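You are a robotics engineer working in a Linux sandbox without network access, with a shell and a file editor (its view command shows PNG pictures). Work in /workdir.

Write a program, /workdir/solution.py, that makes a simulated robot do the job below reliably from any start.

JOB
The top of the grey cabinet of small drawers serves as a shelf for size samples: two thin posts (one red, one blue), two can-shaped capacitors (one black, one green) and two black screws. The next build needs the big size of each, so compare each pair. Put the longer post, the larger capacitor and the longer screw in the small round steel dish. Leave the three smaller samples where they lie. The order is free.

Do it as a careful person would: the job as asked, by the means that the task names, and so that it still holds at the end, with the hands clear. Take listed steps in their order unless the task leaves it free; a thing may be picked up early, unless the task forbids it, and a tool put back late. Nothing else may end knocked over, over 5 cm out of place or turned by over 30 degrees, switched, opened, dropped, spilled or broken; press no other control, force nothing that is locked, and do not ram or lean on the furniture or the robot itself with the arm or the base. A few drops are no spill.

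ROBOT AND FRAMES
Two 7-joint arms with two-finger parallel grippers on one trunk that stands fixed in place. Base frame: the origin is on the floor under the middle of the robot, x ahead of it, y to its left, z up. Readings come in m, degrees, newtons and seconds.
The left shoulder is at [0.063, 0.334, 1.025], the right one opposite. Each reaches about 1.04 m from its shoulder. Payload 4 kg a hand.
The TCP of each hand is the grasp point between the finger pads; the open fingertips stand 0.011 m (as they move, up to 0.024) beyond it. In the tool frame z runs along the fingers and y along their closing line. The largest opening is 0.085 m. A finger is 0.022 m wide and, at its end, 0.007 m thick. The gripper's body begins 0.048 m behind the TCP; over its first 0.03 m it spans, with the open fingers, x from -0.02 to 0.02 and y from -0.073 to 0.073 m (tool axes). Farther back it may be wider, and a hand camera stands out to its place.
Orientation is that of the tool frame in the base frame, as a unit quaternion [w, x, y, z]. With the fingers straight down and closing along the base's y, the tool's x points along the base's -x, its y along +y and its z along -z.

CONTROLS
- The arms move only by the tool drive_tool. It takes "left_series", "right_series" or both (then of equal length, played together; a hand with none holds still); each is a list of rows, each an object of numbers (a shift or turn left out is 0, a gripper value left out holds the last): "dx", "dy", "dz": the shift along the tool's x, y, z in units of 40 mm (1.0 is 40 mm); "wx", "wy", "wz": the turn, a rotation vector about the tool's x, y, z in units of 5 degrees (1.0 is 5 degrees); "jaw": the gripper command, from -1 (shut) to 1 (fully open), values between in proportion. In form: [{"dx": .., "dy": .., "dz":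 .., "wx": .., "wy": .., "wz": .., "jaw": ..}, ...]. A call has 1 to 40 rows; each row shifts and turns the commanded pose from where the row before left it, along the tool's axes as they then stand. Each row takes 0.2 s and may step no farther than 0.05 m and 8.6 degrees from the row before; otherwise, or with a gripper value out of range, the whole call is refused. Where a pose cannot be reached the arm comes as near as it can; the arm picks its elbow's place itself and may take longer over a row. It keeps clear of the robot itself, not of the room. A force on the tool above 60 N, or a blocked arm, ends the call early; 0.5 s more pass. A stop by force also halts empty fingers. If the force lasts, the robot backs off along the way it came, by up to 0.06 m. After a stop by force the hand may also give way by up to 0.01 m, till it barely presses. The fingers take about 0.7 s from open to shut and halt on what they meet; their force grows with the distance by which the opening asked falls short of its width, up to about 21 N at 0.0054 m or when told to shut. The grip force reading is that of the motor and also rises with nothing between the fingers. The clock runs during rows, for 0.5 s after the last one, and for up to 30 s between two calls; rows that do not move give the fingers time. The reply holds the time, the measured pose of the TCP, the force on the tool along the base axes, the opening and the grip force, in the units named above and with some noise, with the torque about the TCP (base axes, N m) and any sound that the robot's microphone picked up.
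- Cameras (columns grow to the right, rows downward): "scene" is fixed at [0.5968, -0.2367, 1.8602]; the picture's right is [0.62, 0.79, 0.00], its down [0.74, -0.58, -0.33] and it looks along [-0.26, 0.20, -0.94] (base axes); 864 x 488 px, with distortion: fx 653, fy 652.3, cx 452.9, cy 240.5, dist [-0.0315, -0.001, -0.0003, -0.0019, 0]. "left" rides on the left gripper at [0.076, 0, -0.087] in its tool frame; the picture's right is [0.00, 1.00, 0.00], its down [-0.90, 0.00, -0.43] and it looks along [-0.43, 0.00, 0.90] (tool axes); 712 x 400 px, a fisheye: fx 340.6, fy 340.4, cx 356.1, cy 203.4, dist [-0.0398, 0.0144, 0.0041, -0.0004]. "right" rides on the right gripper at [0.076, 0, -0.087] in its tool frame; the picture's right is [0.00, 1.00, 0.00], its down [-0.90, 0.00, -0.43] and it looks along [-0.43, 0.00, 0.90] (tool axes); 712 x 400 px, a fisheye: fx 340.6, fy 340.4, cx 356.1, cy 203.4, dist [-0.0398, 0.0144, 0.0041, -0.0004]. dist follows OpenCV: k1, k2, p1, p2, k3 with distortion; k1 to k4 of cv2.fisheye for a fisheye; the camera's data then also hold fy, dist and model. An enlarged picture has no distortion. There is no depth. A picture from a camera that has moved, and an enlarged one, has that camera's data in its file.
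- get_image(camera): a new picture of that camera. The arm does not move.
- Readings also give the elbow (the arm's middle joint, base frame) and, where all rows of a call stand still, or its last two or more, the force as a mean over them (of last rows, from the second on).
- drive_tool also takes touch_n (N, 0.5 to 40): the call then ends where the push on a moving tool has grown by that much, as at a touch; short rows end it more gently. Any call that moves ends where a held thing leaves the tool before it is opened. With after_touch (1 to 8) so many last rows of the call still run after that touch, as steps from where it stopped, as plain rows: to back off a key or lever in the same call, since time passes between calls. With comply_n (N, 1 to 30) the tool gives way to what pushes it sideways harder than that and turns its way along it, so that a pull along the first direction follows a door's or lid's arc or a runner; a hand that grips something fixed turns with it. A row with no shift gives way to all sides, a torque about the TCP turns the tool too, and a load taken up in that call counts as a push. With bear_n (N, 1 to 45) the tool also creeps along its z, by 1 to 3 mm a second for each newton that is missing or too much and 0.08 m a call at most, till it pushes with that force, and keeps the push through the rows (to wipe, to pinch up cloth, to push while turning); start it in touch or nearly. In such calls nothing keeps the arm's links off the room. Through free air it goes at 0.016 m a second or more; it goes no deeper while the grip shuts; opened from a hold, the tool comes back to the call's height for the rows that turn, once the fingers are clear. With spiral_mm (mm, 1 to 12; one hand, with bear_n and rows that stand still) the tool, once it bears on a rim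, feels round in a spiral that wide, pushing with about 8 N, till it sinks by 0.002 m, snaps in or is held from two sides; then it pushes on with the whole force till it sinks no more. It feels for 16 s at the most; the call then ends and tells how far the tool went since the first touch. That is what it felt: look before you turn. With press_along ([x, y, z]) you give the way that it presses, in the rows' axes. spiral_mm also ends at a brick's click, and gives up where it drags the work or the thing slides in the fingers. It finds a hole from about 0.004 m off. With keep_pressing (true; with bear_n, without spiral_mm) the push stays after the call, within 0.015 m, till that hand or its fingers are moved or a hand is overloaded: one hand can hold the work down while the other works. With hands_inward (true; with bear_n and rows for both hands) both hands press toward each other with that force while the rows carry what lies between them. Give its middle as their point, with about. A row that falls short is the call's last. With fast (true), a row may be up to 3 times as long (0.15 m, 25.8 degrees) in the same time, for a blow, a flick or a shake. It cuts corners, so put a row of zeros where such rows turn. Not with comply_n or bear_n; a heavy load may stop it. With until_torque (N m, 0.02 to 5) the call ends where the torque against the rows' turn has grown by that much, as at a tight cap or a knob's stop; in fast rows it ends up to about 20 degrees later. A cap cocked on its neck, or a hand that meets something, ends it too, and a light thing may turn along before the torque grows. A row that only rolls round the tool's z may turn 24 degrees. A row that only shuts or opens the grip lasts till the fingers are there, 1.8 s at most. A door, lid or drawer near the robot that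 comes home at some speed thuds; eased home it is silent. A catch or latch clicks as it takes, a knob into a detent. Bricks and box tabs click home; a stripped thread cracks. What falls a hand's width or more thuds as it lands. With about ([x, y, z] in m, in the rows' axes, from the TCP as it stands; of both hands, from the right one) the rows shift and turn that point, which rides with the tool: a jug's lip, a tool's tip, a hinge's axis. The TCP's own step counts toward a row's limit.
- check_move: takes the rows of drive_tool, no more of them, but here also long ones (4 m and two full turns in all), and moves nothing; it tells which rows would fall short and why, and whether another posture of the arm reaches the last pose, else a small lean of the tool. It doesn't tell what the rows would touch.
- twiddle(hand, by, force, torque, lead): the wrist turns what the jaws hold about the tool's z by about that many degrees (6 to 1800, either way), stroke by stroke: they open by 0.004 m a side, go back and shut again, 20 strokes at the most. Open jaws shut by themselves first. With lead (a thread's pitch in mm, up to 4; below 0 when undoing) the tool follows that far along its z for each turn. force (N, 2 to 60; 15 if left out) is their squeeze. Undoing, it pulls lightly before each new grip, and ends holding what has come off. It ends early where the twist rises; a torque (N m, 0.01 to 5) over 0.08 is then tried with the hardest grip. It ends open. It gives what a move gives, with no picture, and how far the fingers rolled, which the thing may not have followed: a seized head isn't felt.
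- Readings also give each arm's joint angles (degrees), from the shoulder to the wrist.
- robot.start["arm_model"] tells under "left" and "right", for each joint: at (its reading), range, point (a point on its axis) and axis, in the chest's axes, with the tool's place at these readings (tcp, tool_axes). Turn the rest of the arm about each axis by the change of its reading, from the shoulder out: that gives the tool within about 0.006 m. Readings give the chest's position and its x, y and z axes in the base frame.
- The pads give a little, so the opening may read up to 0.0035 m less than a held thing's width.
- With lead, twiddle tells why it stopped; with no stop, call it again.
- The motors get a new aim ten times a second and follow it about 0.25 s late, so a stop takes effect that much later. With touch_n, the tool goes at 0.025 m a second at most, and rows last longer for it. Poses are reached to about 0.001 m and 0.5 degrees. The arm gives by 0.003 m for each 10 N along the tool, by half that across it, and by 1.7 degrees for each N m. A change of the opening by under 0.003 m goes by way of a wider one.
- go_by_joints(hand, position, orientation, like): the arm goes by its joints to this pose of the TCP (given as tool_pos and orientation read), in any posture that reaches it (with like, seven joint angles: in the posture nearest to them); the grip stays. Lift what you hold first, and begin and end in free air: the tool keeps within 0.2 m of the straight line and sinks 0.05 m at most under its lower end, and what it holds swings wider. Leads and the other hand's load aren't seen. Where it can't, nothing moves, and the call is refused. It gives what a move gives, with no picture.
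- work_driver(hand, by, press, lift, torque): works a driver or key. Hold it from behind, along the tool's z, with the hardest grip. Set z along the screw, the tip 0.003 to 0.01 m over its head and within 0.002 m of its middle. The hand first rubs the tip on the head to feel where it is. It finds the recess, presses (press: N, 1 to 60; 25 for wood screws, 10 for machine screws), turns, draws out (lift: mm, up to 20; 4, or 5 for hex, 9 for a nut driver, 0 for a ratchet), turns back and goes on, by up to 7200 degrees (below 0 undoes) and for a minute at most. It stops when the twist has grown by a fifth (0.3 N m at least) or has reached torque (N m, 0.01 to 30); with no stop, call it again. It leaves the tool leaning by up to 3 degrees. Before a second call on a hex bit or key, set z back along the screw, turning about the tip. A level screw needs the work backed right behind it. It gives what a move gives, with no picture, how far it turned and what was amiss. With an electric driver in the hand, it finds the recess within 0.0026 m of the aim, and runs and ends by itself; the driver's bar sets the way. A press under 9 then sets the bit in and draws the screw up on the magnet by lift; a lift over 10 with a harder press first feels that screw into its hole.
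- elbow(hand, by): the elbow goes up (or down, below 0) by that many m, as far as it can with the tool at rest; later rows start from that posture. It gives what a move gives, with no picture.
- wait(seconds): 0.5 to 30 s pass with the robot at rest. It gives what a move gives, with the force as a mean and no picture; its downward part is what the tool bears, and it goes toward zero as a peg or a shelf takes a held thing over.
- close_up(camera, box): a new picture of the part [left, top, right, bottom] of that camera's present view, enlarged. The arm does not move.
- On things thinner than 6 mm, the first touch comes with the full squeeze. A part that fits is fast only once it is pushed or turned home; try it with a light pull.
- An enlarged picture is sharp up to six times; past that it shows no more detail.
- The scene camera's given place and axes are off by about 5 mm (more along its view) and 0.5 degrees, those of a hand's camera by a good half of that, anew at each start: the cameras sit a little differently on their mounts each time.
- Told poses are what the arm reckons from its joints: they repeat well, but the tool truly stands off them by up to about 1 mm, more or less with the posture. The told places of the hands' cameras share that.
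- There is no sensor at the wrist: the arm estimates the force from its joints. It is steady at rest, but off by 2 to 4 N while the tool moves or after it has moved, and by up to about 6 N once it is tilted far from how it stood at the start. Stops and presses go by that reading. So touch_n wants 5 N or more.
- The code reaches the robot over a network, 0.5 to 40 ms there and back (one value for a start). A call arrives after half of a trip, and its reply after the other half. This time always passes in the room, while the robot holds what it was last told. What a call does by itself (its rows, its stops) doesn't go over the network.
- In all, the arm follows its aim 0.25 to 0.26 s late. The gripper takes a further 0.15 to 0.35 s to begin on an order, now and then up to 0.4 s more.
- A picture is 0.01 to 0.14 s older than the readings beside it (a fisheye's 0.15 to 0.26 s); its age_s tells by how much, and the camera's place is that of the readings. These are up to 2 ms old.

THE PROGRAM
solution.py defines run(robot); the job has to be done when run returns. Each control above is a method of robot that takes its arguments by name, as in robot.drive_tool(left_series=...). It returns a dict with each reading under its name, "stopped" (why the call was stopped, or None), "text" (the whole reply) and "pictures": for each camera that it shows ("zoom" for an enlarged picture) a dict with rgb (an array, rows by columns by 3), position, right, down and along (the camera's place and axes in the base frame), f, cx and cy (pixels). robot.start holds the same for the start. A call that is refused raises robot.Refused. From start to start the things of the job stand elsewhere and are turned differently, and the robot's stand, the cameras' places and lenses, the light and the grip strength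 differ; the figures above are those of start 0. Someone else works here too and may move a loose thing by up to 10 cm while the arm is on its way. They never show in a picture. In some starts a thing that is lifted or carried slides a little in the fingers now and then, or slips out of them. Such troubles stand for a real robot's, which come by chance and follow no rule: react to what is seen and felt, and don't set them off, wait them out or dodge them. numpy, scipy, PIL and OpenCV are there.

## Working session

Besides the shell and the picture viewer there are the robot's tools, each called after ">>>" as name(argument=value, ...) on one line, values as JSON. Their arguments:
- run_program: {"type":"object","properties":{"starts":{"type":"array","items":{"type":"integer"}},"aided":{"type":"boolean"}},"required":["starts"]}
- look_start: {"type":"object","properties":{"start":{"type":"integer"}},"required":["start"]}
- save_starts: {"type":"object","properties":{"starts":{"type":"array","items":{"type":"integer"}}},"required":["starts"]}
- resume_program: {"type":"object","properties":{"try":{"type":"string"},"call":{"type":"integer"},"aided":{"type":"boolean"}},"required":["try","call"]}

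Start 0 reads:
time_s: 0.0
left_tool_pos: [0.3653, 0.0891, 1.2189]
left_orientation: [-0.001, 0.0, 1.0, 0.001]
left_force: [0.0, 0.0, 0.0]
left_moment: [0.0, 0.0, 0.0]
left_grip_width: 0.0853
left_gripper_force: 0.1
left_joint angles: [38.1, 12.2, 0.1, 60.7, -0.1, 107.2, 142.0]
left_elbow: [0.1341, 0.2792, 1.4361]
right_tool_pos: [0.3278, -0.1841, 1.2197]
right_orientation: [-0.002, 0.0, 1.0, 0.0]
right_force: [0.0, 0.0, 0.0]
right_moment: [0.0, 0.0, 0.0]
right_grip_width: 0.0853
right_gripper_force: 0.1
right_joint angles: [28.8, 0.4, 0.6, 74.2, -0.1, 105.6, 151.7]
right_elbow: [0.0649, -0.3331, 1.446]
chest position: [-0.0001, 0.0002, 1.0249]
chest axes: [[1.0, -0.0002, 0.0], [0.0002, 1.0, 0.0], [0.0, 0.0, 1.0]]
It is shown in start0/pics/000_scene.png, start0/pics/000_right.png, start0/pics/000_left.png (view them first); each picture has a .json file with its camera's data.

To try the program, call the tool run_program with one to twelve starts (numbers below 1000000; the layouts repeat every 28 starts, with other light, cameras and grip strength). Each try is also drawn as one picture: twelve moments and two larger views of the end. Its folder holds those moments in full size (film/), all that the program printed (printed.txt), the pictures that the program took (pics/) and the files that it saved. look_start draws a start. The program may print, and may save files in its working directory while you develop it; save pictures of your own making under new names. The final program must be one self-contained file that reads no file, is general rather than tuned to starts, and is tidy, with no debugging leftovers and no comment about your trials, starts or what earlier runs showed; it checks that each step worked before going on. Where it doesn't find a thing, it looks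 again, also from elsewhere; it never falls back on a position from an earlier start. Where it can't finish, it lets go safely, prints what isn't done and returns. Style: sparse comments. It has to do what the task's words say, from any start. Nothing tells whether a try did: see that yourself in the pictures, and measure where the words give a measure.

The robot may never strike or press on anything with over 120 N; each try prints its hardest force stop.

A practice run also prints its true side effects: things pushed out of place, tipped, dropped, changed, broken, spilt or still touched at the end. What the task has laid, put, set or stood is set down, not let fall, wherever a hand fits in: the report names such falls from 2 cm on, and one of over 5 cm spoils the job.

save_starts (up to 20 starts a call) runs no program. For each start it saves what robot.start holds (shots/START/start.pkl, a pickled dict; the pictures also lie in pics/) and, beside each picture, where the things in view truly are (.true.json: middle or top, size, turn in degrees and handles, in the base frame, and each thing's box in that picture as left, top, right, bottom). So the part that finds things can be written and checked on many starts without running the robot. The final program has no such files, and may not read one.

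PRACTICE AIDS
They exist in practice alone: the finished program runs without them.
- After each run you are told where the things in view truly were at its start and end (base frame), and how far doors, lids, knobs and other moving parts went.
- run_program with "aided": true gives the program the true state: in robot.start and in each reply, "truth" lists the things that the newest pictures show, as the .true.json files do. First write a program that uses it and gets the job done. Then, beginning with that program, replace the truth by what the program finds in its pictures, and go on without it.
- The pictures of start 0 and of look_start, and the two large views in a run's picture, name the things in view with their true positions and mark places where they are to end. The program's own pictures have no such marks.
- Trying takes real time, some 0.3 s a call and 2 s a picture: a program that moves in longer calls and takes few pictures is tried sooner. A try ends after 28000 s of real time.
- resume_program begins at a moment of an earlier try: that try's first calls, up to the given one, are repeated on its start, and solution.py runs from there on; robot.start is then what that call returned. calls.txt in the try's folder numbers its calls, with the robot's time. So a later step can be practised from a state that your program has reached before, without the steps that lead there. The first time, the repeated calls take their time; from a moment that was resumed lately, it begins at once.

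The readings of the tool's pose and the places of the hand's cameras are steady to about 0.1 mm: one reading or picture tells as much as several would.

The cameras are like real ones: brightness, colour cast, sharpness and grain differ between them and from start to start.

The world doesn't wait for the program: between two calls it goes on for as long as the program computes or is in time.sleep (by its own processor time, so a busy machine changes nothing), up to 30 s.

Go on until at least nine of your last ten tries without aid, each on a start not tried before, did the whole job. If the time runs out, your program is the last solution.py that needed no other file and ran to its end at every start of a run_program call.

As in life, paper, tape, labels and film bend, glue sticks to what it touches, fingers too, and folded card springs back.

```bash
cd /workdir; ls -laR . | head -50; cat start0/pics/*.json; nproc; free -g; python3 -c "import cv2, numpy, scipy; print(cv2.__version__, numpy.__version__, scipy.__version__)"; pip list 2>/dev/null | head -80
```

```text
.:
total 16
drwxr-xr-x  4 agent agent 4096 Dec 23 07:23 .
drwxr-xr-x 22 root  root  4096 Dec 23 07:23 ..
drwxr-xr-x  2 agent agent 4096 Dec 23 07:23 pics
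drwxr-xr-x  3 agent agent 4096 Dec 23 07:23 start0

./pics:
total 8
drwxr-xr-x 2 agent agent 4096 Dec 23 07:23 .
drwxr-xr-x 4 agent agent 4096 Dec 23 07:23 ..

./start0:
total 12
drwxr-xr-x 3 agent agent 4096 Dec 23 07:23 .
drwxr-xr-x 4 agent agent 4096 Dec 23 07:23 ..
drwxr-xr-x 2 agent agent 4096 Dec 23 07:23 pics

./start0/pics:
total 1452
drwxr-xr-x 2 agent agent   4096 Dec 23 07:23 .
drwxr-xr-x 3 agent agent   4096 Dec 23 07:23 ..
-rw-r--r-- 1 agent agent    268 Jan  1  1970 000_left.json
-rw-r--r-- 1 agent agent 474690 Jan  1  1970 000_left.png
-rw-r--r-- 1 agent agent    273 Jan  1  1970 000_right.json
-rw-r--r-- 1 agent agent 368406 Jan  1  1970 000_right.png
-rw-r--r-- 1 agent agent    275 Jan  1  1970 000_scene.json
-rw-r--r-- 1 agent agent 618759 Jan  1  1970 000_scene.png
{"position": [0.2895, 0.0878, 1.3055], "right": [0.0007, 1.0, 0.0], "down": [0.9032, -0.0007, 0.4292], "along": [0.4292, -0.0003, -0.9032], "f": 340.6, "cx": 356.1, "cy": 203.4, "fy": 340.4, "dist": [-0.0398, 0.0144, 0.0041, -0.0004], "model": "fisheye", "age_s": 0.2}{"position": [0.2519, -0.184, 1.3068], "right": [0.0005, 1.0, -0.0015], "down": [0.9035, 0.0002, 0.4285], "along": [0.4285, -0.0016, -0.9035], "f": 340.6, "cx": 356.1, "cy": 203.4, "fy": 340.4, "dist": [-0.0398, 0.0144, 0.0041, -0.0004], "model": "fisheye", "age_s": 0.238}{"position": [0.5968, -0.2367, 1.8602], "right": [0.6173, 0.7868, 0.0], "down": [0.7427, -0.5827, -0.33], "along": [-0.2596, 0.2037, -0.944], "f": 653.0, "cx": 452.9, "cy": 240.5, "fy": 652.3, "dist": [-0.0315, -0.001, -0.0003, -0.0019, 0], "model": "radial", "age_s": 0.044}2
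               total        used        free      shared  buff/cache   available
Mem:               3           0           3           0           0           3
Swap:              0           0           0
4.12.0 2.3.5 1.16.1
```

View /workdir/start0/pics/000_scene.png

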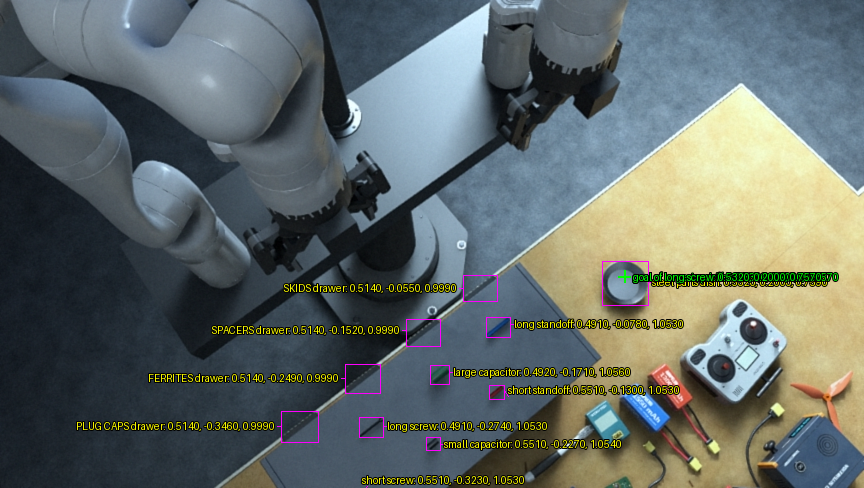

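View /workdir/start0/pics/000_right.png

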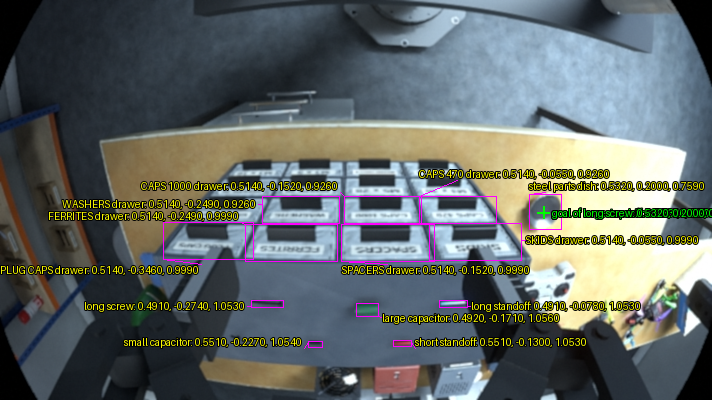

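View /workdir/start0/pics/000_left.png

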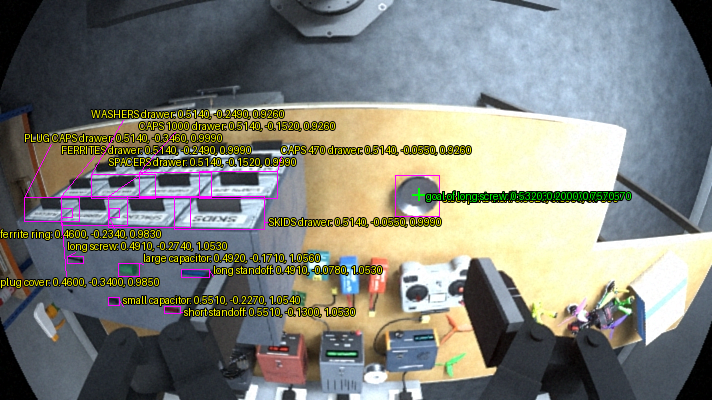

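>>> save_starts(starts=[0,1,2,3,4,5,6,7,8,9,10,11,12,13])

```text
shots/0: start.pkl, pics/000_scene.true.json, pics/000_right.true.json, pics/000_left.true.json
shots/1: start.pkl, pics/000_scene.true.json, pics/000_right.true.json, pics/000_left.true.json
shots/2: start.pkl, pics/000_scene.true.json, pics/000_right.true.json, pics/000_left.true.json
shots/3: start.pkl, pics/000_scene.true.json, pics/000_right.true.json, pics/000_left.true.json
shots/4: start.pkl, pics/000_scene.true.json, pics/000_right.true.json, pics/000_left.true.json
shots/5: start.pkl, pics/000_scene.true.json, pics/000_right.true.json, pics/000_left.true.json
shots/6: start.pkl, pics/000_scene.true.json, pics/000_right.true.json, pics/000_left.true.json
shots/7: start.pkl, pics/000_scene.true.json, pics/000_right.true.json, pics/000_left.true.json
shots/8: start.pkl, pics/000_scene.true.json, pics/000_right.true.json, pics/000_left.true.json
shots/9: start.pkl, pics/000_scene.true.json, pics/000_right.true.json, pics/000_left.true.json
shots/10: start.pkl, pics/000_scene.true.json, pics/000_right.true.json, pics/000_left.true.json
shots/11: start.pkl, pics/000_scene.true.json, pics/000_right.true.json, pics/000_left.true.json
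shots/12: start.pkl, pics/000_scene.true.json, pics/000_right.true.json, pics/000_left.true.json
shots/13: start.pkl, pics/000_scene.true.json, pics/000_right.true.json, pics/000_left.true.json
```

```bash
cd /workdir; ls -R shots/0; cat shots/0/pics/000_scene.true.json; echo; python3 -c "
import pickle
d=pickle.load(open('shots/0/start.pkl','rb'))
for k,v in d.items():
    if k=='pictures':
        for c,p in v.items(): print(c,{a:(b if a!='rgb' else b.shape) for a,b in p.items()})
    else: print(k,v)
"
```

```text
shots/0:
pics
start.pkl

shots/0/pics:
000_left.json
000_left.png
000_left.true.json
000_right.json
000_right.png
000_right.true.json
000_scene.json
000_scene.png
000_scene.true.json
{"time_s": 0.0, "things": [{"name": "long standoff", "centre": [0.491, -0.078, 1.053], "size": [0.035, 0.005, 0.005], "yaw": -90.0, "tilt": 15, "foot_top_z": [1.049, 1.056], "box": [486, 317, 510, 337]}, {"name": "steel parts dish", "centre": [0.532, 0.2, 0.759], "size": [0.08, 0.078, 0.018], "yaw": 26.0, "tilt": 0, "foot_top_z": [0.75, 0.768], "box": [602, 261, 648, 305]}, {"name": "large capacitor", "centre": [0.492, -0.171, 1.056], "size": [0.022, 0.012, 0.012], "yaw": -90.0, "tilt": 15, "foot_top_z": [1.048, 1.064], "box": [430, 365, 449, 384]}, {"name": "long screw", "centre": [0.491, -0.274, 1.053], "size": [0.033, 0.006, 0.006], "yaw": -90.0, "tilt": 15, "foot_top_z": [1.049, 1.056], "box": [359, 417, 383, 437]}, {"name": "ferrite ring", "centre": [0.46, -0.234, 0.983], "size": [0.016, 0.016, 0.007], "yaw": -84.0, "tilt": 0, "foot_top_z": [0.98, 0.987]}, {"name": "small capacitor", "centre": [0.551, -0.227, 1.054], "size": [0.014, 0.008, 0.008], "yaw": -90.0, "tilt": 15, "foot_top_z": [1.049, 1.059], "box": [426, 437, 440, 450]}, {"name": "short standoff", "centre": [0.551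, -0.13, 1.053], "size": [0.02, 0.005, 0.005], "yaw": -90.0, "tilt": 15, "foot_top_z": [1.049, 1.056], "box": [489, 385, 504, 399]}, {"name": "SPACERS drawer", "centre": [0.514, -0.152, 0.999], "handles": [[0.432, -0.152, 1.008]], "moves": "slides", "axis": [-1.0, 0.0, 0.0], "now": 0.0, "shut_open": [0.0, 0.125], "box": [406, 319, 440, 346]}, {"name": "FERRITES drawer", "centre": [0.514, -0.249, 0.999], "handles": [[0.432, -0.249, 1.008]], "moves": "slides", "axis": [-1.0, 0.0, 0.0], "now": 0.0, "shut_open": [0.0, 0.125], "box": [345, 364, 380, 393]}, {"name": "SKIDS drawer", "centre": [0.514, -0.055, 0.999], "handles": [[0.432, -0.055, 1.008]], "moves": "slides", "axis": [-1.0, 0.0, 0.0], "now": 0.0, "shut_open": [0.0, 0.125], "box": [463, 275, 497, 301]}, {"name": "short screw", "centre": [0.551, -0.323, 1.053], "size": [0.012, 0.006, 0.006], "yaw": -90.0, "tilt": 15, "foot_top_z": [1.049, 1.056], "box": [362, 492, 372, 500]}, {"name": "plug cover", "centre": [0.46, -0.34, 0.985], "size": [0.019, 0.011, 0.01], "yaw": -100.0, "tilt": 0, "foot_top_z": [0.98, 0.99]}, {"name": "PLUG CAPS drawer", "centre": [0.514, -0.346, 0.999], "handles": [[0.432, -0.346, 1.008]], "moves": "slides", "axis": [-1.0, 0.0, 0.0], "now": 0.0, "shut_open": [0.0, 0.125], "box": [281, 411, 318, 442]}, {"name": "CAPS 1000 drawer", "centre": [0.514, -0.152, 0.926], "handles": [[0.432, -0.152, 0.935]], "moves": "slides", "axis": [-1.0, 0.0, 0.0], "now": 0.0, "shut_open": [0.0, 0.125]}, {"name": "WASHERS drawer", "centre": [0.514, -0.249, 0.926], "handles": [[0.432, -0.249, 0.935]], "moves": "slides", "axis": [-1.0, 0.0, 0.0], "now": 0.0, "shut_open": [0.0, 0.125]}, {"name": "CAPS 470 drawer", "centre": [0.514, -0.055, 0.926], "handles": [[0.432, -0.055, 0.935]], "moves": "slides", "axis": [-1.0, 0.0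, 0.0], "now": 0.0, "shut_open": [0.0, 0.125]}]}
stopped None
text time_s: 0.0
left_tool_pos: [0.3653, 0.0891, 1.2189]
left_orientation: [-0.001, 0.0, 1.0, 0.001]
left_force: [0.0, 0.0, 0.0]
left_moment: [0.0, 0.0, 0.0]
left_grip_width: 0.0853
left_gripper_force: 0.1
left_joint angles: [38.1, 12.2, 0.1, 60.7, -0.1, 107.2, 142.0]
left_elbow: [0.1341, 0.2792, 1.4361]
right_tool_pos: [0.3278, -0.1841, 1.2197]
right_orientation: [-0.002, 0.0, 1.0, 0.0]
right_force: [0.0, 0.0, 0.0]
right_moment: [0.0, 0.0, 0.0]
right_grip_width: 0.0853
right_gripper_force: 0.1
right_joint angles: [28.8, 0.4, 0.6, 74.2, -0.1, 105.6, 151.7]
right_elbow: [0.0649, -0.3331, 1.446]
chest position: [-0.0001, 0.0002, 1.0249]
chest axes: [[1.0, -0.0002, 0.0], [0.0002, 1.0, 0.0], [0.0, 0.0, 1.0]]
time_s 0.0
left_tool_pos [0.3653, 0.0891, 1.2189]
left_orientation [-0.001, 0.0, 1.0, 0.001]
left_force [0.0, 0.0, 0.0]
left_moment [0.0, 0.0, 0.0]
left_grip_width 0.0853
left_gripper_force 0.1
left_joint angles [38.1, 12.2, 0.1, 60.7, -0.1, 107.2, 142.0]
left_elbow [0.1341, 0.2792, 1.4361]
right_tool_pos [0.3278, -0.1841, 1.2197]
right_orientation [-0.002, 0.0, 1.0, 0.0]
right_force [0.0, 0.0, 0.0]
right_moment [0.0, 0.0, 0.0]
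right_grip_width 0.0853
right_gripper_force 0.1
right_joint angles [28.8, 0.4, 0.6, 74.2, -0.1, 105.6, 151.7]
right_elbow [0.0649, -0.3331, 1.446]
chest position [-0.0001, 0.0002, 1.0249]
chest axes [[1.0, -0.0002, 0.0], [0.0002, 1.0, 0.0], [0.0, 0.0, 1.0]]
scene {'position': array([ 0.5968, -0.2367,  1.8602]), 'right': array([0.6173, 0.7868, 0.    ]), 'down': array([ 0.7427, -0.5827, -0.33  ]), 'along': array([-0.2596,  0.2037, -0.944 ]), 'f': 653.0, 'cx': 452.9, 'cy': 240.5, 'fy': 652.3, 'dist': array([-0.0315, -0.001 , -0.0003, -0.0019,  0.    ]), 'model': 'radial', 'age_s': 0.044, 'rgb': (488, 864, 3)}
right {'position': array([ 0.2519, -0.184 ,  1.3068]), 'right': array([ 5.0e-04,  1.0e+00, -1.5e-03]), 'down': array([9.035e-01, 2.000e-04, 4.285e-01]), 'along': array([ 0.4285, -0.0016, -0.9035]), 'f': 340.6, 'cx': 356.1, 'cy': 203.4, 'fy': 340.4, 'dist': array([-0.0398,  0.0144,  0.0041, -0.0004]), 'model': 'fisheye', 'age_s': 0.238, 'rgb': (400, 712, 3)}
left {'position': array([0.2895, 0.0878, 1.3055]), 'right': array([7.e-04, 1.e+00, 0.e+00]), 'down': array([ 9.032e-01, -7.000e-04,  4.292e-01]), 'along': array([ 4.292e-01, -3.000e-04, -9.032e-01]), 'f': 340.6, 'cx': 356.1, 'cy': 203.4, 'fy': 340.4, 'dist': array([-0.0398,  0.0144,  0.0041, -0.0004]), 'model': 'fisheye', 'age_s': 0.2, 'rgb': (400, 712, 3)}
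arm_model {'left': {'at': [38.08, 12.23, 0.06, 60.68, -0.05, 107.24, 141.98], 'range': [[-175.0, 175.0], [-126.0, 126.0], [-175.0, 175.0], [2.0, 145.0], [-175.0, 175.0], [-117.0, 117.0], [-175.0, 175.0]], 'point': [[0.06, 0.33, -0.1284], [0.0633, 0.3342, 0.0], [0.1023, 0.3118, 0.2056], [0.1335, 0.2792, 0.4112], [0.2865, 0.1515, 0.4725], [0.3661, 0.089, 0.5036], [0.3656, 0.089, 0.3362]], 'axis': [[0.0, 0.0, -1.0], [0.6168, 0.7871, 0.0], [0.1667, -0.1307, 0.9773], [0.616, 0.7878, 0.0002], [0.7529, -0.5888, 0.2939], [0.6162, 0.7876, -0.0006], [-0.0024, 0.001, -1.0]], 'slides': [False, False, False, False, False, False, False], 'tcp': [0.3653, 0.0892, 0.1941], 'tool_axes': [[-1.0, 0.0003, 0.0024], [0.0003, 1.0, 0.001], [-0.0024, 0.001, -1.0]]}, 'right': {'at': [28.84, 0.37, 0.57, 74.2, -0.08, 105.58, 151.69], 'range': [[-175.0, 175.0], [-126.0, 126.0], [-175.0, 175.0], [2.0, 145.0], [-175.0, 175.0], [-117.0, 117.0], [-175.0, 175.0]], 'point': [[0.06, -0.33, -0.1284], [0.0626, -0.3347, 0.0], [0.0669, -0.3396, 0.2104], [0.0651, -0.3334, 0.4208], [0.239, -0.2326, 0.4762], [0.3288, -0.184, 0.5044], [0.3283, -0.1839, 0.3369]], 'axis': [[0.0, 0.0, 1.0], [-0.4824, 0.876, 0.0], [-0.0057, -0.0031, -1.0], [-0.4737, 0.8807, -0.0001], [-0.849, -0.4566, -0.266], [-0.474, 0.8805, 0.0012], [0.0029, 0.0002, 1.0]], 'slides': [False, False, False, False, False, False, False], 'tcp': [0.3278, -0.1839, 0.1949], 'tool_axes': [[-1.0, 0.0002, 0.0029], [0.0002, 1.0, -0.0002], [-0.0029, -0.0002, -1.0]]}}
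```

>>> save_starts(starts=[14,15,16,17,18,19,20,21,22,23,24,25,26,27])

```text
shots/14: start.pkl, pics/000_scene.true.json, pics/000_right.true.json, pics/000_left.true.json
shots/15: start.pkl, pics/000_scene.true.json, pics/000_right.true.json, pics/000_left.true.json
shots/16: start.pkl, pics/000_scene.true.json, pics/000_right.true.json, pics/000_left.true.json
shots/17: start.pkl, pics/000_scene.true.json, pics/000_right.true.json, pics/000_left.true.json
shots/18: start.pkl, pics/000_scene.true.json, pics/000_right.true.json, pics/000_left.true.json
shots/19: start.pkl, pics/000_scene.true.json, pics/000_right.true.json, pics/000_left.true.json
shots/20: start.pkl, pics/000_scene.true.json, pics/000_right.true.json, pics/000_left.true.json
shots/21: start.pkl, pics/000_scene.true.json, pics/000_right.true.json, pics/000_left.true.json
shots/22: start.pkl, pics/000_scene.true.json, pics/000_right.true.json, pics/000_left.true.json
shots/23: start.pkl, pics/000_scene.true.json, pics/000_right.true.json, pics/000_left.true.json
shots/24: start.pkl, pics/000_scene.true.json, pics/000_right.true.json, pics/000_left.true.json
shots/25: start.pkl, pics/000_scene.true.json, pics/000_right.true.json, pics/000_left.true.json
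shots/26: start.pkl, pics/000_scene.true.json, pics/000_right.true.json, pics/000_left.true.json
shots/27: start.pkl, pics/000_scene.true.json, pics/000_right.true.json, pics/000_left.true.json
```

```bash
cd /workdir; cat > tab.py <<'E'
import json,glob,pickle,sys,os
for s in sorted(int(x) for x in os.listdir('shots')):
    T={}
    for c in ['scene','left','right']:
        for t in json.load(open(f'shots/{s}/pics/000_{c}.true.json'))['things']:
            T.setdefault(t['name'],t)
    d=pickle.load(open(f'shots/{s}/start.pkl','rb'))
    print('==',s,'L',d['left_tool_pos'],'R',d['right_tool_pos'],'scene',d['scene']['position'] if 'scene' in d else d['pictures']['scene']['position'], 'chest',d['chest position'])
    for n in sorted(T):
        t=T[n]
        if 'drawer' in n: continue
        if any(k in n for k in ['standoff','capacitor','screw','dish']):
            print('   %-20s'%n,t['centre'],t['size'],t['yaw'],t['tilt'],t['foot_top_z'])
E
python3 tab.py
```

```text
== 0 L [0.3653, 0.0891, 1.2189] R [0.3278, -0.1841, 1.2197] scene [ 0.5968 -0.2367  1.8602] chest [-0.0001, 0.0002, 1.0249]
   large capacitor      [0.492, -0.171, 1.056] [0.022, 0.012, 0.012] -90.0 15 [1.048, 1.064]
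   long screw           [0.491, -0.274, 1.053] [0.033, 0.006, 0.006] -90.0 15 [1.049, 1.056]
   long standoff        [0.491, -0.078, 1.053] [0.035, 0.005, 0.005] -90.0 15 [1.049, 1.056]
   short screw          [0.551, -0.323, 1.053] [0.012, 0.006, 0.006] -90.0 15 [1.049, 1.056]
   short standoff       [0.551, -0.13, 1.053] [0.02, 0.005, 0.005] -90.0 15 [1.049, 1.056]
   small capacitor      [0.551, -0.227, 1.054] [0.014, 0.008, 0.008] -90.0 15 [1.049, 1.059]
   steel parts dish     [0.532, 0.2, 0.759] [0.08, 0.078, 0.018] 26.0 0 [0.75, 0.768]
== 1 L [0.3631, 0.1012, 1.219] R [0.3272, -0.1851, 1.2498] scene [0.6395 0.123  1.8677] chest [0.0001, 0.0001, 1.025]
   large capacitor      [0.492, -0.121, 1.056] [0.022, 0.012, 0.012] -90.0 15 [1.048, 1.064]
   long screw           [0.491, -0.224, 1.053] [0.033, 0.006, 0.006] -90.0 15 [1.049, 1.056]
   long standoff        [0.491, -0.028, 1.053] [0.035, 0.005, 0.005] -90.0 15 [1.049, 1.056]
   short standoff       [0.551, -0.08, 1.053] [0.02, 0.005, 0.005] -90.0 15 [1.049, 1.056]
   small capacitor      [0.551, -0.177, 1.054] [0.014, 0.008, 0.008] -90.0 15 [1.049, 1.059]
   steel parts dish     [0.53, 0.245, 0.759] [0.08, 0.078, 0.018] 178.0 0 [0.75, 0.768]
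== 2 L [0.3418, 0.1575, 1.2192] R [0.3369, -0.1674, 1.2192] scene [0.3326 0.35   1.8349] chest [0.0002, 0.0001, 1.0248]
   large capacitor      [0.492, -0.071, 1.056] [0.022, 0.012, 0.012] -90.0 15 [1.048, 1.064]
   long screw           [0.491, -0.174, 1.053] [0.033, 0.006, 0.006] -90.0 15 [1.049, 1.056]
   long standoff        [0.491, 0.022, 1.053] [0.035, 0.005, 0.005] -90.0 15 [1.049, 1.056]
   short standoff       [0.551, -0.03, 1.053] [0.02, 0.005, 0.005] -90.0 15 [1.049, 1.056]
   small capacitor      [0.551, -0.127, 1.054] [0.014, 0.008, 0.008] -90.0 15 [1.049, 1.059]
   steel parts dish     [0.441, 0.214, 0.759] [0.08, 0.078, 0.018] -126.0 0 [0.75, 0.768]
== 3 L [0.3603, 0.108, 1.2193] R [0.3384, -0.1641, 1.2195] scene [0.5056 0.1696 1.9302] chest [-0.0, 0.0001, 1.025]
   large capacitor      [0.442, -0.171, 1.056] [0.022, 0.012, 0.012] -90.0 15 [1.048, 1.064]
   long screw           [0.441, -0.274, 1.053] [0.033, 0.006, 0.006] -90.0 15 [1.049, 1.056]
   long standoff        [0.441, -0.078, 1.053] [0.035, 0.005, 0.005] -90.0 15 [1.049, 1.056]
   short screw          [0.501, -0.323, 1.053] [0.012, 0.006, 0.006] -90.0 15 [1.049, 1.056]
   short standoff       [0.501, -0.13, 1.053] [0.02, 0.005, 0.005] -90.0 15 [1.049, 1.056]
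   small capacitor      [0.501, -0.227, 1.054] [0.014, 0.008, 0.008] -90.0 15 [1.049, 1.059]
   steel parts dish     [0.383, 0.333, 0.759] [0.08, 0.078, 0.018] -147.0 0 [0.75, 0.768]
== 4 L [0.3727, 0.0503, 1.2199] R [0.2979, -0.2304, 1.2197] scene [0.498  0.1402 1.8637] chest [0.0, 0.0, 1.0249]
   large capacitor      [0.492, -0.171, 1.056] [0.022, 0.012, 0.012] -90.0 15 [1.048, 1.064]
   long screw           [0.491, -0.274, 1.053] [0.033, 0.006, 0.006] -90.0 15 [1.049, 1.056]
   long standoff        [0.491, -0.078, 1.053] [0.035, 0.005, 0.005] -90.0 15 [1.049, 1.056]
   short standoff       [0.551, -0.13, 1.053] [0.02, 0.005, 0.005] -90.0 15 [1.049, 1.056]
   small capacitor      [0.551, -0.227, 1.054] [0.014, 0.008, 0.008] -90.0 15 [1.049, 1.059]
   steel parts dish     [0.435, 0.135, 0.759] [0.08, 0.078, 0.018] -30.0 0 [0.75, 0.768]
== 5 L [0.3648, 0.0896, 1.2197] R [0.3508, -0.1346, 1.2189] scene [ 0.5741 -0.1023  1.8738] chest [-0.0, -0.0, 1.0248]
   large capacitor      [0.492, -0.121, 1.056] [0.022, 0.012, 0.012] -90.0 15 [1.048, 1.064]
   long screw           [0.491, -0.224, 1.053] [0.033, 0.006, 0.006] -90.0 15 [1.049, 1.056]
   long standoff        [0.491, -0.028, 1.053] [0.035, 0.005, 0.005] -90.0 15 [1.049, 1.056]
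   short screw          [0.551, -0.273, 1.053] [0.012, 0.006, 0.006] -90.0 15 [1.049, 1.056]
   short standoff       [0.551, -0.08, 1.053] [0.02, 0.005, 0.005] -90.0 15 [1.049, 1.056]
   small capacitor      [0.551, -0.177, 1.054] [0.014, 0.008, 0.008] -90.0 15 [1.049, 1.059]
   steel parts dish     [0.453, 0.249, 0.759] [0.08, 0.078, 0.018] 174.0 0 [0.75, 0.768]
== 6 L [0.3467, 0.1448, 1.2191] R [0.3115, -0.2115, 1.2196] scene [ 0.7005 -0.0833  1.8336] chest [0.0001, -0.0, 1.0249]
   large capacitor      [0.492, -0.121, 1.056] [0.022, 0.012, 0.012] -90.0 15 [1.048, 1.064]
   long screw           [0.491, -0.224, 1.053] [0.033, 0.006, 0.006] -90.0 15 [1.049, 1.056]
   long standoff        [0.491, -0.028, 1.053] [0.035, 0.005, 0.005] -90.0 15 [1.049, 1.056]
   short screw          [0.551, -0.273, 1.053] [0.012, 0.006, 0.006] -90.0 15 [1.049, 1.056]
   short standoff       [0.551, -0.08, 1.053] [0.02, 0.005, 0.005] -90.0 15 [1.049, 1.056]
   small capacitor      [0.551, -0.177, 1.054] [0.014, 0.008, 0.008] -90.0 15 [1.049, 1.059]
   steel parts dish     [0.552, 0.172, 0.759] [0.08, 0.078, 0.018] -87.0 0 [0.75, 0.768]
== 7 L [0.3445, 0.1508, 1.2194] R [0.3646, -0.0929, 1.2187] scene [0.6215 0.3151 1.846 ] chest [-0.0, -0.0002, 1.0247]
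   large capacitor      [0.442, -0.071, 1.056] [0.022, 0.012, 0.012] -90.0 15 [1.048, 1.064]
   long screw           [0.441, -0.174, 1.053] [0.033, 0.006, 0.006] -90.0 15 [1.049, 1.056]
   long standoff        [0.441, 0.022, 1.053] [0.035, 0.005, 0.005] -90.0 15 [1.049, 1.056]
   short standoff       [0.501, -0.03, 1.053] [0.02, 0.005, 0.005] -90.0 15 [1.049, 1.056]
   small capacitor      [0.501, -0.127, 1.054] [0.014, 0.008, 0.008] -90.0 15 [1.049, 1.059]
   steel parts dish     [0.498, 0.313, 0.759] [0.08, 0.078, 0.018] 120.0 0 [0.75, 0.768]
== 8 L [0.3417, 0.157, 1.2191] R [0.3239, -0.1909, 1.2192] scene [0.6905 0.0298 1.8704] chest [-0.0, 0.0, 1.0248]
   large capacitor      [0.492, -0.121, 1.056] [0.022, 0.012, 0.012] -90.0 15 [1.048, 1.064]
   long screw           [0.491, -0.224, 1.053] [0.033, 0.006, 0.006] -90.0 15 [1.049, 1.056]
   long standoff        [0.491, -0.028, 1.053] [0.035, 0.005, 0.005] -90.0 15 [1.049, 1.056]
   short screw          [0.551, -0.273, 1.053] [0.012, 0.006, 0.006] -90.0 15 [1.049, 1.056]
   short standoff       [0.551, -0.08, 1.053] [0.02, 0.005, 0.005] -90.0 15 [1.049, 1.056]
   small capacitor      [0.551, -0.177, 1.054] [0.014, 0.008, 0.008] -90.0 15 [1.049, 1.059]
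   steel parts dish     [0.491, 0.297, 0.759] [0.08, 0.078, 0.018] -138.0 0 [0.75, 0.768]
== 9 L [0.3684, 0.0767, 1.2195] R [0.3273, -0.1857, 1.2536] scene [0.4268 0.3671 2.1521] chest [0.0001, -0.0, 1.025]
   large capacitor      [0.542, -0.121, 1.056] [0.022, 0.012, 0.012] -90.0 15 [1.048, 1.064]
   long screw           [0.541, -0.224, 1.053] [0.033, 0.006, 0.006] -90.0 15 [1.049, 1.056]
   long standoff        [0.541, -0.028, 1.053] [0.035, 0.005, 0.005] -90.0 15 [1.049, 1.056]
   short standoff       [0.601, -0.08, 1.053] [0.02, 0.005, 0.005] -90.0 15 [1.049, 1.056]
   small capacitor      [0.601, -0.177, 1.054] [0.014, 0.008, 0.008] -90.0 15 [1.049, 1.059]
   steel parts dish     [0.532, 0.138, 0.759] [0.08, 0.078, 0.018] -110.0 0 [0.75, 0.768]
== 10 L [0.3639, 0.0954, 1.2193] R [0.3447, -0.1503, 1.2195] scene [0.3862 0.1328 1.8934] chest [0.0, 0.0001, 1.0248]
   large capacitor      [0.442, -0.121, 1.056] [0.022, 0.012, 0.012] -90.0 15 [1.048, 1.064]
   long screw           [0.441, -0.224, 1.053] [0.033, 0.006, 0.006] -90.0 15 [1.049, 1.056]
   long standoff        [0.441, -0.028, 1.053] [0.035, 0.005, 0.005] -90.0 15 [1.049, 1.056]
   short screw          [0.501, -0.273, 1.053] [0.012, 0.006, 0.006] -90.0 15 [1.049, 1.056]
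   short standoff       [0.501, -0.08, 1.053] [0.02, 0.005, 0.005] -90.0 15 [1.049, 1.056]
   small capacitor      [0.501, -0.177, 1.054] [0.014, 0.008, 0.008] -90.0 15 [1.049, 1.059]
   steel parts dish     [0.489, 0.226, 0.759] [0.08, 0.078, 0.018] 164.0 0 [0.75, 0.768]
== 11 L [0.362, 0.1032, 1.2195] R [0.3183, -0.2006, 1.2191] scene [0.5947 0.1201 1.9141] chest [-0.0, -0.0, 1.0248]
   large capacitor      [0.492, -0.171, 1.056] [0.022, 0.012, 0.012] -90.0 15 [1.048, 1.064]
   long screw           [0.491, -0.274, 1.053] [0.033, 0.006, 0.006] -90.0 15 [1.049, 1.056]
   long standoff        [0.491, -0.078, 1.053] [0.035, 0.005, 0.005] -90.0 15 [1.049, 1.056]
   short standoff       [0.551, -0.13, 1.053] [0.02, 0.005, 0.005] -90.0 15 [1.049, 1.056]
   small capacitor      [0.551, -0.227, 1.054] [0.014, 0.008, 0.008] -90.0 15 [1.049, 1.059]
   steel parts dish     [0.546, 0.281, 0.759] [0.08, 0.078, 0.018] -80.0 0 [0.75, 0.768]
== 12 L [0.3685, 0.0794, 1.2194] R [0.3159, -0.2043, 1.2195] scene [0.6896 0.0399 1.8755] chest [-0.0, -0.0001, 1.0248]
   large capacitor      [0.542, -0.171, 1.056] [0.022, 0.012, 0.012] -90.0 15 [1.048, 1.064]
   long screw           [0.541, -0.274, 1.053] [0.033, 0.006, 0.006] -90.0 15 [1.049, 1.056]
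   long standoff        [0.541, -0.078, 1.053] [0.035, 0.005, 0.005] -90.0 15 [1.049, 1.056]
   short screw          [0.601, -0.323, 1.053] [0.012, 0.006, 0.006] -90.0 15 [1.049, 1.056]
   short standoff       [0.601, -0.13, 1.053] [0.02, 0.005, 0.005] -90.0 15 [1.049, 1.056]
   small capacitor      [0.601, -0.227, 1.054] [0.014, 0.008, 0.008] -90.0 15 [1.049, 1.059]
   steel parts dish     [0.476, 0.229, 0.759] [0.08, 0.078, 0.018] -117.0 0 [0.75, 0.768]
== 13 L [0.3559, 0.1212, 1.2462] R [0.3284, -0.183, 1.2529] scene [0.4596 0.3565 2.221 ] chest [-0.0, -0.0001, 1.0249]
   large capacitor      [0.442, -0.171, 1.056] [0.022, 0.012, 0.012] -90.0 15 [1.048, 1.064]
   long screw           [0.441, -0.274, 1.053] [0.033, 0.006, 0.006] -90.0 15 [1.049, 1.056]
   long standoff        [0.441, -0.078, 1.053] [0.035, 0.005, 0.005] -90.0 15 [1.049, 1.056]
   short standoff       [0.501, -0.13, 1.053] [0.02, 0.005, 0.005] -90.0 15 [1.049, 1.056]
   small capacitor      [0.501, -0.227, 1.054] [0.014, 0.008, 0.008] -90.0 15 [1.049, 1.059]
   steel parts dish     [0.46, 0.253, 0.759] [0.08, 0.078, 0.018] 140.0 0 [0.75, 0.768]
== 14 L [0.343, 0.1548, 1.2193] R [0.3347, -0.1716, 1.2441] scene [0.5122 0.2871 1.8343] chest [0.0001, -0.0, 1.025]
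   large capacitor      [0.492, -0.071, 1.056] [0.022, 0.012, 0.012] -90.0 15 [1.048, 1.064]
   long screw           [0.491, -0.174, 1.053] [0.033, 0.006, 0.006] -90.0 15 [1.049, 1.056]
   long standoff        [0.491, 0.022, 1.053] [0.035, 0.005, 0.005] -90.0 15 [1.049, 1.056]
   short standoff       [0.551, -0.03, 1.053] [0.02, 0.005, 0.005] -90.0 15 [1.049, 1.056]
   small capacitor      [0.551, -0.127, 1.054] [0.014, 0.008, 0.008] -90.0 15 [1.049, 1.059]
   steel parts dish     [0.465, 0.211, 0.759] [0.08, 0.078, 0.018] -36.0 0 [0.75, 0.768]
== 15 L [0.3554, 0.1235, 1.2195] R [0.3293, -0.1819, 1.2187] scene [0.5771 0.1425 1.9265] chest [-0.0, 0.0001, 1.0248]
   large capacitor      [0.542, -0.121, 1.056] [0.022, 0.012, 0.012] -90.0 15 [1.048, 1.064]
   long screw           [0.541, -0.224, 1.053] [0.033, 0.006, 0.006] -90.0 15 [1.049, 1.056]
   long standoff        [0.541, -0.028, 1.053] [0.035, 0.005, 0.005] -90.0 15 [1.049, 1.056]
   short standoff       [0.601, -0.08, 1.053] [0.02, 0.005, 0.005] -90.0 15 [1.049, 1.056]
   small capacitor      [0.601, -0.177, 1.054] [0.014, 0.008, 0.008] -90.0 15 [1.049, 1.059]
   steel parts dish     [0.473, 0.339, 0.759] [0.08, 0.078, 0.018] -158.0 0 [0.75, 0.768]
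== 16 L [0.3553, 0.1231, 1.2196] R [0.3446, -0.1511, 1.2195] scene [0.7699 0.0392 1.8467] chest [-0.0, 0.0001, 1.0248]
   large capacitor      [0.542, -0.121, 1.056] [0.022, 0.012, 0.012] -90.0 15 [1.048, 1.064]
   long screw           [0.541, -0.224, 1.053] [0.033, 0.006, 0.006] -90.0 15 [1.049, 1.056]
   long standoff        [0.541, -0.028, 1.053] [0.035, 0.005, 0.005] -90.0 15 [1.049, 1.056]
   short standoff       [0.601, -0.08, 1.053] [0.02, 0.005, 0.005] -90.0 15 [1.049, 1.056]
   small capacitor      [0.601, -0.177, 1.054] [0.014, 0.008, 0.008] -90.0 15 [1.049, 1.059]
   steel parts dish     [0.606, 0.217, 0.759] [0.08, 0.078, 0.018] -154.0 0 [0.75, 0.768]
== 17 L [0.3443, 0.1512, 1.2194] R [0.3544, -0.1267, 1.2194] scene [ 0.6077 -0.0058  1.9073] chest [0.0, -0.0, 1.0248]
   large capacitor      [0.542, -0.071, 1.056] [0.022, 0.012, 0.012] -90.0 15 [1.048, 1.064]
   long screw           [0.541, -0.174, 1.053] [0.033, 0.006, 0.006] -90.0 15 [1.049, 1.056]
   long standoff        [0.541, 0.022, 1.053] [0.035, 0.005, 0.005] -90.0 15 [1.049, 1.056]
   short screw          [0.601, -0.223, 1.053] [0.012, 0.006, 0.006] -90.0 15 [1.049, 1.056]
   short standoff       [0.601, -0.03, 1.053] [0.02, 0.005, 0.005] -90.0 15 [1.049, 1.056]
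   small capacitor      [0.601, -0.127, 1.054] [0.014, 0.008, 0.008] -90.0 15 [1.049, 1.059]
   steel parts dish     [0.461, 0.371, 0.759] [0.08, 0.078, 0.018] 72.0 0 [0.75, 0.768]
== 18 L [0.3542, 0.1266, 1.2192] R [0.3608, -0.1076, 1.2195] scene [0.4583 0.1475 1.8986] chest [-0.0, -0.0001, 1.0248]
   large capacitor      [0.542, -0.071, 1.056] [0.022, 0.012, 0.012] -90.0 15 [1.048, 1.064]
   long screw           [0.541, -0.174, 1.053] [0.033, 0.006, 0.006] -90.0 15 [1.049, 1.056]
   long standoff        [0.541, 0.022, 1.053] [0.035, 0.005, 0.005] -90.0 15 [1.049, 1.056]
   short standoff       [0.601, -0.03, 1.053] [0.02, 0.005, 0.005] -90.0 15 [1.049, 1.056]
   small capacitor      [0.601, -0.127, 1.054] [0.014, 0.008, 0.008] -90.0 15 [1.049, 1.059]
   steel parts dish     [0.528, 0.285, 0.759] [0.08, 0.078, 0.018] 103.0 0 [0.75, 0.768]
== 19 L [0.3388, 0.1636, 1.2197] R [0.3578, -0.1157, 1.2193] scene [0.4258 0.1614 1.9226] chest [0.0001, 0.0001, 1.0248]
   large capacitor      [0.542, -0.071, 1.056] [0.022, 0.012, 0.012] -90.0 15 [1.048, 1.064]
   long screw           [0.541, -0.174, 1.053] [0.033, 0.006, 0.006] -90.0 15 [1.049, 1.056]
   long standoff        [0.541, 0.022, 1.053] [0.035, 0.005, 0.005] -90.0 15 [1.049, 1.056]
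   short standoff       [0.601, -0.03, 1.053] [0.02, 0.005, 0.005] -90.0 15 [1.049, 1.056]
   small capacitor      [0.601, -0.127, 1.054] [0.014, 0.008, 0.008] -90.0 15 [1.049, 1.059]
   steel parts dish     [0.507, 0.337, 0.759] [0.08, 0.078, 0.018] -163.0 0 [0.75, 0.768]
== 20 L [0.3542, 0.1253, 1.2192] R [0.3468, -0.1445, 1.2194] scene [0.4157 0.2353 1.8959] chest [0.0001, 0.0001, 1.0249]
   large capacitor      [0.492, -0.121, 1.056] [0.022, 0.012, 0.012] -90.0 15 [1.048, 1.064]
   long screw           [0.491, -0.224, 1.053] [0.033, 0.006, 0.006] -90.0 15 [1.049, 1.056]
   long standoff        [0.491, -0.028, 1.053] [0.035, 0.005, 0.005] -90.0 15 [1.049, 1.056]
   short standoff       [0.551, -0.08, 1.053] [0.02, 0.005, 0.005] -90.0 15 [1.049, 1.056]
   small capacitor      [0.551, -0.177, 1.054] [0.014, 0.008, 0.008] -90.0 15 [1.049, 1.059]
   steel parts dish     [0.459, 0.271, 0.759] [0.08, 0.078, 0.018] 110.0 0 [0.75, 0.768]
== 21 L [0.3725, 0.0511, 1.2196] R [0.3072, -0.2172, 1.2193] scene [ 0.7174 -0.087   1.8399] chest [-0.0001, 0.0001, 1.0247]
   large capacitor      [0.542, -0.171, 1.056] [0.022, 0.012, 0.012] -90.0 15 [1.048, 1.064]
   long screw           [0.541, -0.274, 1.053] [0.033, 0.006, 0.006] -90.0 15 [1.049, 1.056]
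   long standoff        [0.541, -0.078, 1.053] [0.035, 0.005, 0.005] -90.0 15 [1.049, 1.056]
   short screw          [0.601, -0.323, 1.053] [0.012, 0.006, 0.006] -90.0 15 [1.049, 1.056]
   short standoff       [0.601, -0.13, 1.053] [0.02, 0.005, 0.005] -90.0 15 [1.049, 1.056]
   small capacitor      [0.601, -0.227, 1.054] [0.014, 0.008, 0.008] -90.0 15 [1.049, 1.059]
   steel parts dish     [0.573, 0.12, 0.759] [0.08, 0.078, 0.018] -78.0 0 [0.75, 0.768]
== 22 L [0.36, 0.1101, 1.2194] R [0.3531, -0.1305, 1.2195] scene [0.6544 0.1419 2.1757] chest [-0.0001, 0.0003, 1.0248]
   large capacitor      [0.442, -0.071, 1.056] [0.022, 0.012, 0.012] -90.0 15 [1.048, 1.064]
   long screw           [0.441, -0.174, 1.053] [0.033, 0.006, 0.006] -90.0 15 [1.049, 1.056]
   long standoff        [0.441, 0.022, 1.053] [0.035, 0.005, 0.005] -90.0 15 [1.049, 1.056]
   short standoff       [0.501, -0.03, 1.053] [0.02, 0.005, 0.005] -90.0 15 [1.049, 1.056]
   small capacitor      [0.501, -0.127, 1.054] [0.014, 0.008, 0.008] -90.0 15 [1.049, 1.059]
   steel parts dish     [0.394, 0.192, 0.759] [0.08, 0.078, 0.018] -21.0 0 [0.75, 0.768]
== 23 L [0.3649, 0.0912, 1.2196] R [0.323, -0.1923, 1.2195] scene [0.4159 0.1941 1.8375] chest [-0.0001, 0.0001, 1.0248]
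   large capacitor      [0.492, -0.121, 1.056] [0.022, 0.012, 0.012] -90.0 15 [1.048, 1.064]
   long screw           [0.491, -0.224, 1.053] [0.033, 0.006, 0.006] -90.0 15 [1.049, 1.056]
   long standoff        [0.491, -0.028, 1.053] [0.035, 0.005, 0.005] -90.0 15 [1.049, 1.056]
   short standoff       [0.551, -0.08, 1.053] [0.02, 0.005, 0.005] -90.0 15 [1.049, 1.056]
   small capacitor      [0.551, -0.177, 1.054] [0.014, 0.008, 0.008] -90.0 15 [1.049, 1.059]
   steel parts dish     [0.549, 0.12, 0.759] [0.08, 0.078, 0.018] -105.0 0 [0.75, 0.768]
== 24 L [0.3545, 0.1262, 1.2196] R [0.325, -0.1893, 1.2194] scene [0.4079 0.1038 1.8546] chest [-0.0002, -0.0001, 1.0247]
   large capacitor      [0.442, -0.121, 1.056] [0.022, 0.012, 0.012] -90.0 15 [1.048, 1.064]
   long screw           [0.441, -0.224, 1.053] [0.033, 0.006, 0.006] -90.0 15 [1.049, 1.056]
   long standoff        [0.441, -0.028, 1.053] [0.035, 0.005, 0.005] -90.0 15 [1.049, 1.056]
   short screw          [0.501, -0.273, 1.053] [0.012, 0.006, 0.006] -90.0 15 [1.049, 1.056]
   short standoff       [0.501, -0.08, 1.053] [0.02, 0.005, 0.005] -90.0 15 [1.049, 1.056]
   small capacitor      [0.501, -0.177, 1.054] [0.014, 0.008, 0.008] -90.0 15 [1.049, 1.059]
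   steel parts dish     [0.469, 0.124, 0.759] [0.08, 0.078, 0.018] 169.0 0 [0.75, 0.768]
== 25 L [0.3493, 0.1382, 1.2194] R [0.3442, -0.1521, 1.2193] scene [0.4342 0.171  1.8899] chest [-0.0002, 0.0001, 1.0249]
   large capacitor      [0.492, -0.121, 1.056] [0.022, 0.012, 0.012] -90.0 15 [1.048, 1.064]
   long screw           [0.491, -0.224, 1.053] [0.033, 0.006, 0.006] -90.0 15 [1.049, 1.056]
   long standoff        [0.491, -0.028, 1.053] [0.035, 0.005, 0.005] -90.0 15 [1.049, 1.056]
   short standoff       [0.551, -0.08, 1.053] [0.02, 0.005, 0.005] -90.0 15 [1.049, 1.056]
   small capacitor      [0.551, -0.177, 1.054] [0.014, 0.008, 0.008] -90.0 15 [1.049, 1.059]
   steel parts dish     [0.423, 0.21, 0.759] [0.08, 0.078, 0.018] -121.0 0 [0.75, 0.768]
== 26 L [0.3522, 0.1321, 1.2196] R [0.3465, -0.1465, 1.2195] scene [0.5857 0.0585 1.9336] chest [0.0001, -0.0, 1.0247]
   large capacitor      [0.542, -0.171, 1.056] [0.022, 0.012, 0.012] -90.0 15 [1.048, 1.064]
   long screw           [0.541, -0.274, 1.053] [0.033, 0.006, 0.006] -90.0 15 [1.049, 1.056]
   long standoff        [0.541, -0.078, 1.053] [0.035, 0.005, 0.005] -90.0 15 [1.049, 1.056]
   short screw          [0.601, -0.323, 1.053] [0.012, 0.006, 0.006] -90.0 15 [1.049, 1.056]
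   short standoff       [0.601, -0.13, 1.053] [0.02, 0.005, 0.005] -90.0 15 [1.049, 1.056]
   small capacitor      [0.601, -0.227, 1.054] [0.014, 0.008, 0.008] -90.0 15 [1.049, 1.059]
   steel parts dish     [0.496, 0.31, 0.759] [0.08, 0.078, 0.018] 29.0 0 [0.75, 0.768]
== 27 L [0.3682, 0.0768, 1.2197] R [0.3534, -0.294, 1.2197] scene [0.4488 0.0599 1.8484] chest [0.0001, 0.0002, 1.0247]
   large capacitor      [0.442, -0.171, 1.056] [0.022, 0.012, 0.012] -90.0 15 [1.048, 1.064]
   long screw           [0.441, -0.274, 1.053] [0.033, 0.006, 0.006] -90.0 15 [1.049, 1.056]
   long standoff        [0.441, -0.078, 1.053] [0.035, 0.005, 0.005] -90.0 15 [1.049, 1.056]
   short screw          [0.501, -0.323, 1.053] [0.012, 0.006, 0.006] -90.0 15 [1.049, 1.056]
   short standoff       [0.501, -0.13, 1.053] [0.02, 0.005, 0.005] -90.0 15 [1.049, 1.056]
   small capacitor      [0.501, -0.227, 1.054] [0.014, 0.008, 0.008] -90.0 15 [1.049, 1.059]
   steel parts dish     [0.462, 0.072, 0.759] [0.08, 0.078, 0.018] 93.0 0 [0.75, 0.768]
```

```bash
cd /workdir; cat > mont.py <<'E'
import sys,cv2,numpy as np
def mont(files,out,cols=2,scale=1.0,labels=None):
    ims=[cv2.imread(f) if isinstance(f,str) else f for f in files]
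    ims=[cv2.resize(i,None,fx=scale,fy=scale,interpolation=cv2.INTER_AREA if scale<1 else cv2.INTER_CUBIC) for i in ims]
    h=max(i.shape[0] for i in ims);w=max(i.shape[1] for i in ims)
    rows=(len(ims)+cols-1)//cols
    M=np.zeros((rows*h,cols*w,3),np.uint8)
    for k,i in enumerate(ims):
        r,c=divmod(k,cols); M[r*h:r*h+i.shape[0],c*w:c*w+i.shape[1]]=i
        l=labels[k] if labels else (files[k][-30:] if isinstance(files[k],str) else str(k))
        cv2.putText(M,l,(c*w+3,r*h+14),0,0.45,(0,255,255),1)
    cv2.imwrite(out,M)
if __name__=='__main__':
    mont(sys.argv[4:],sys.argv[1],int(sys.argv[2]),float(sys.argv[3]))
E
mkdir -p v; python3 mont.py v/a.png 2 1 shots/{0,1,2,3,4,7}/pics/000_scene.png;  python3 mont.py v/b.png 2 1.2 shots/{0,1,2,3,4,7}/pics/000_right.png;  python3 mont.py v/c.png 2 1.2 shots/{0,1,2,3,4,27}/pics/000_left.png
```

```text
(no output)
```

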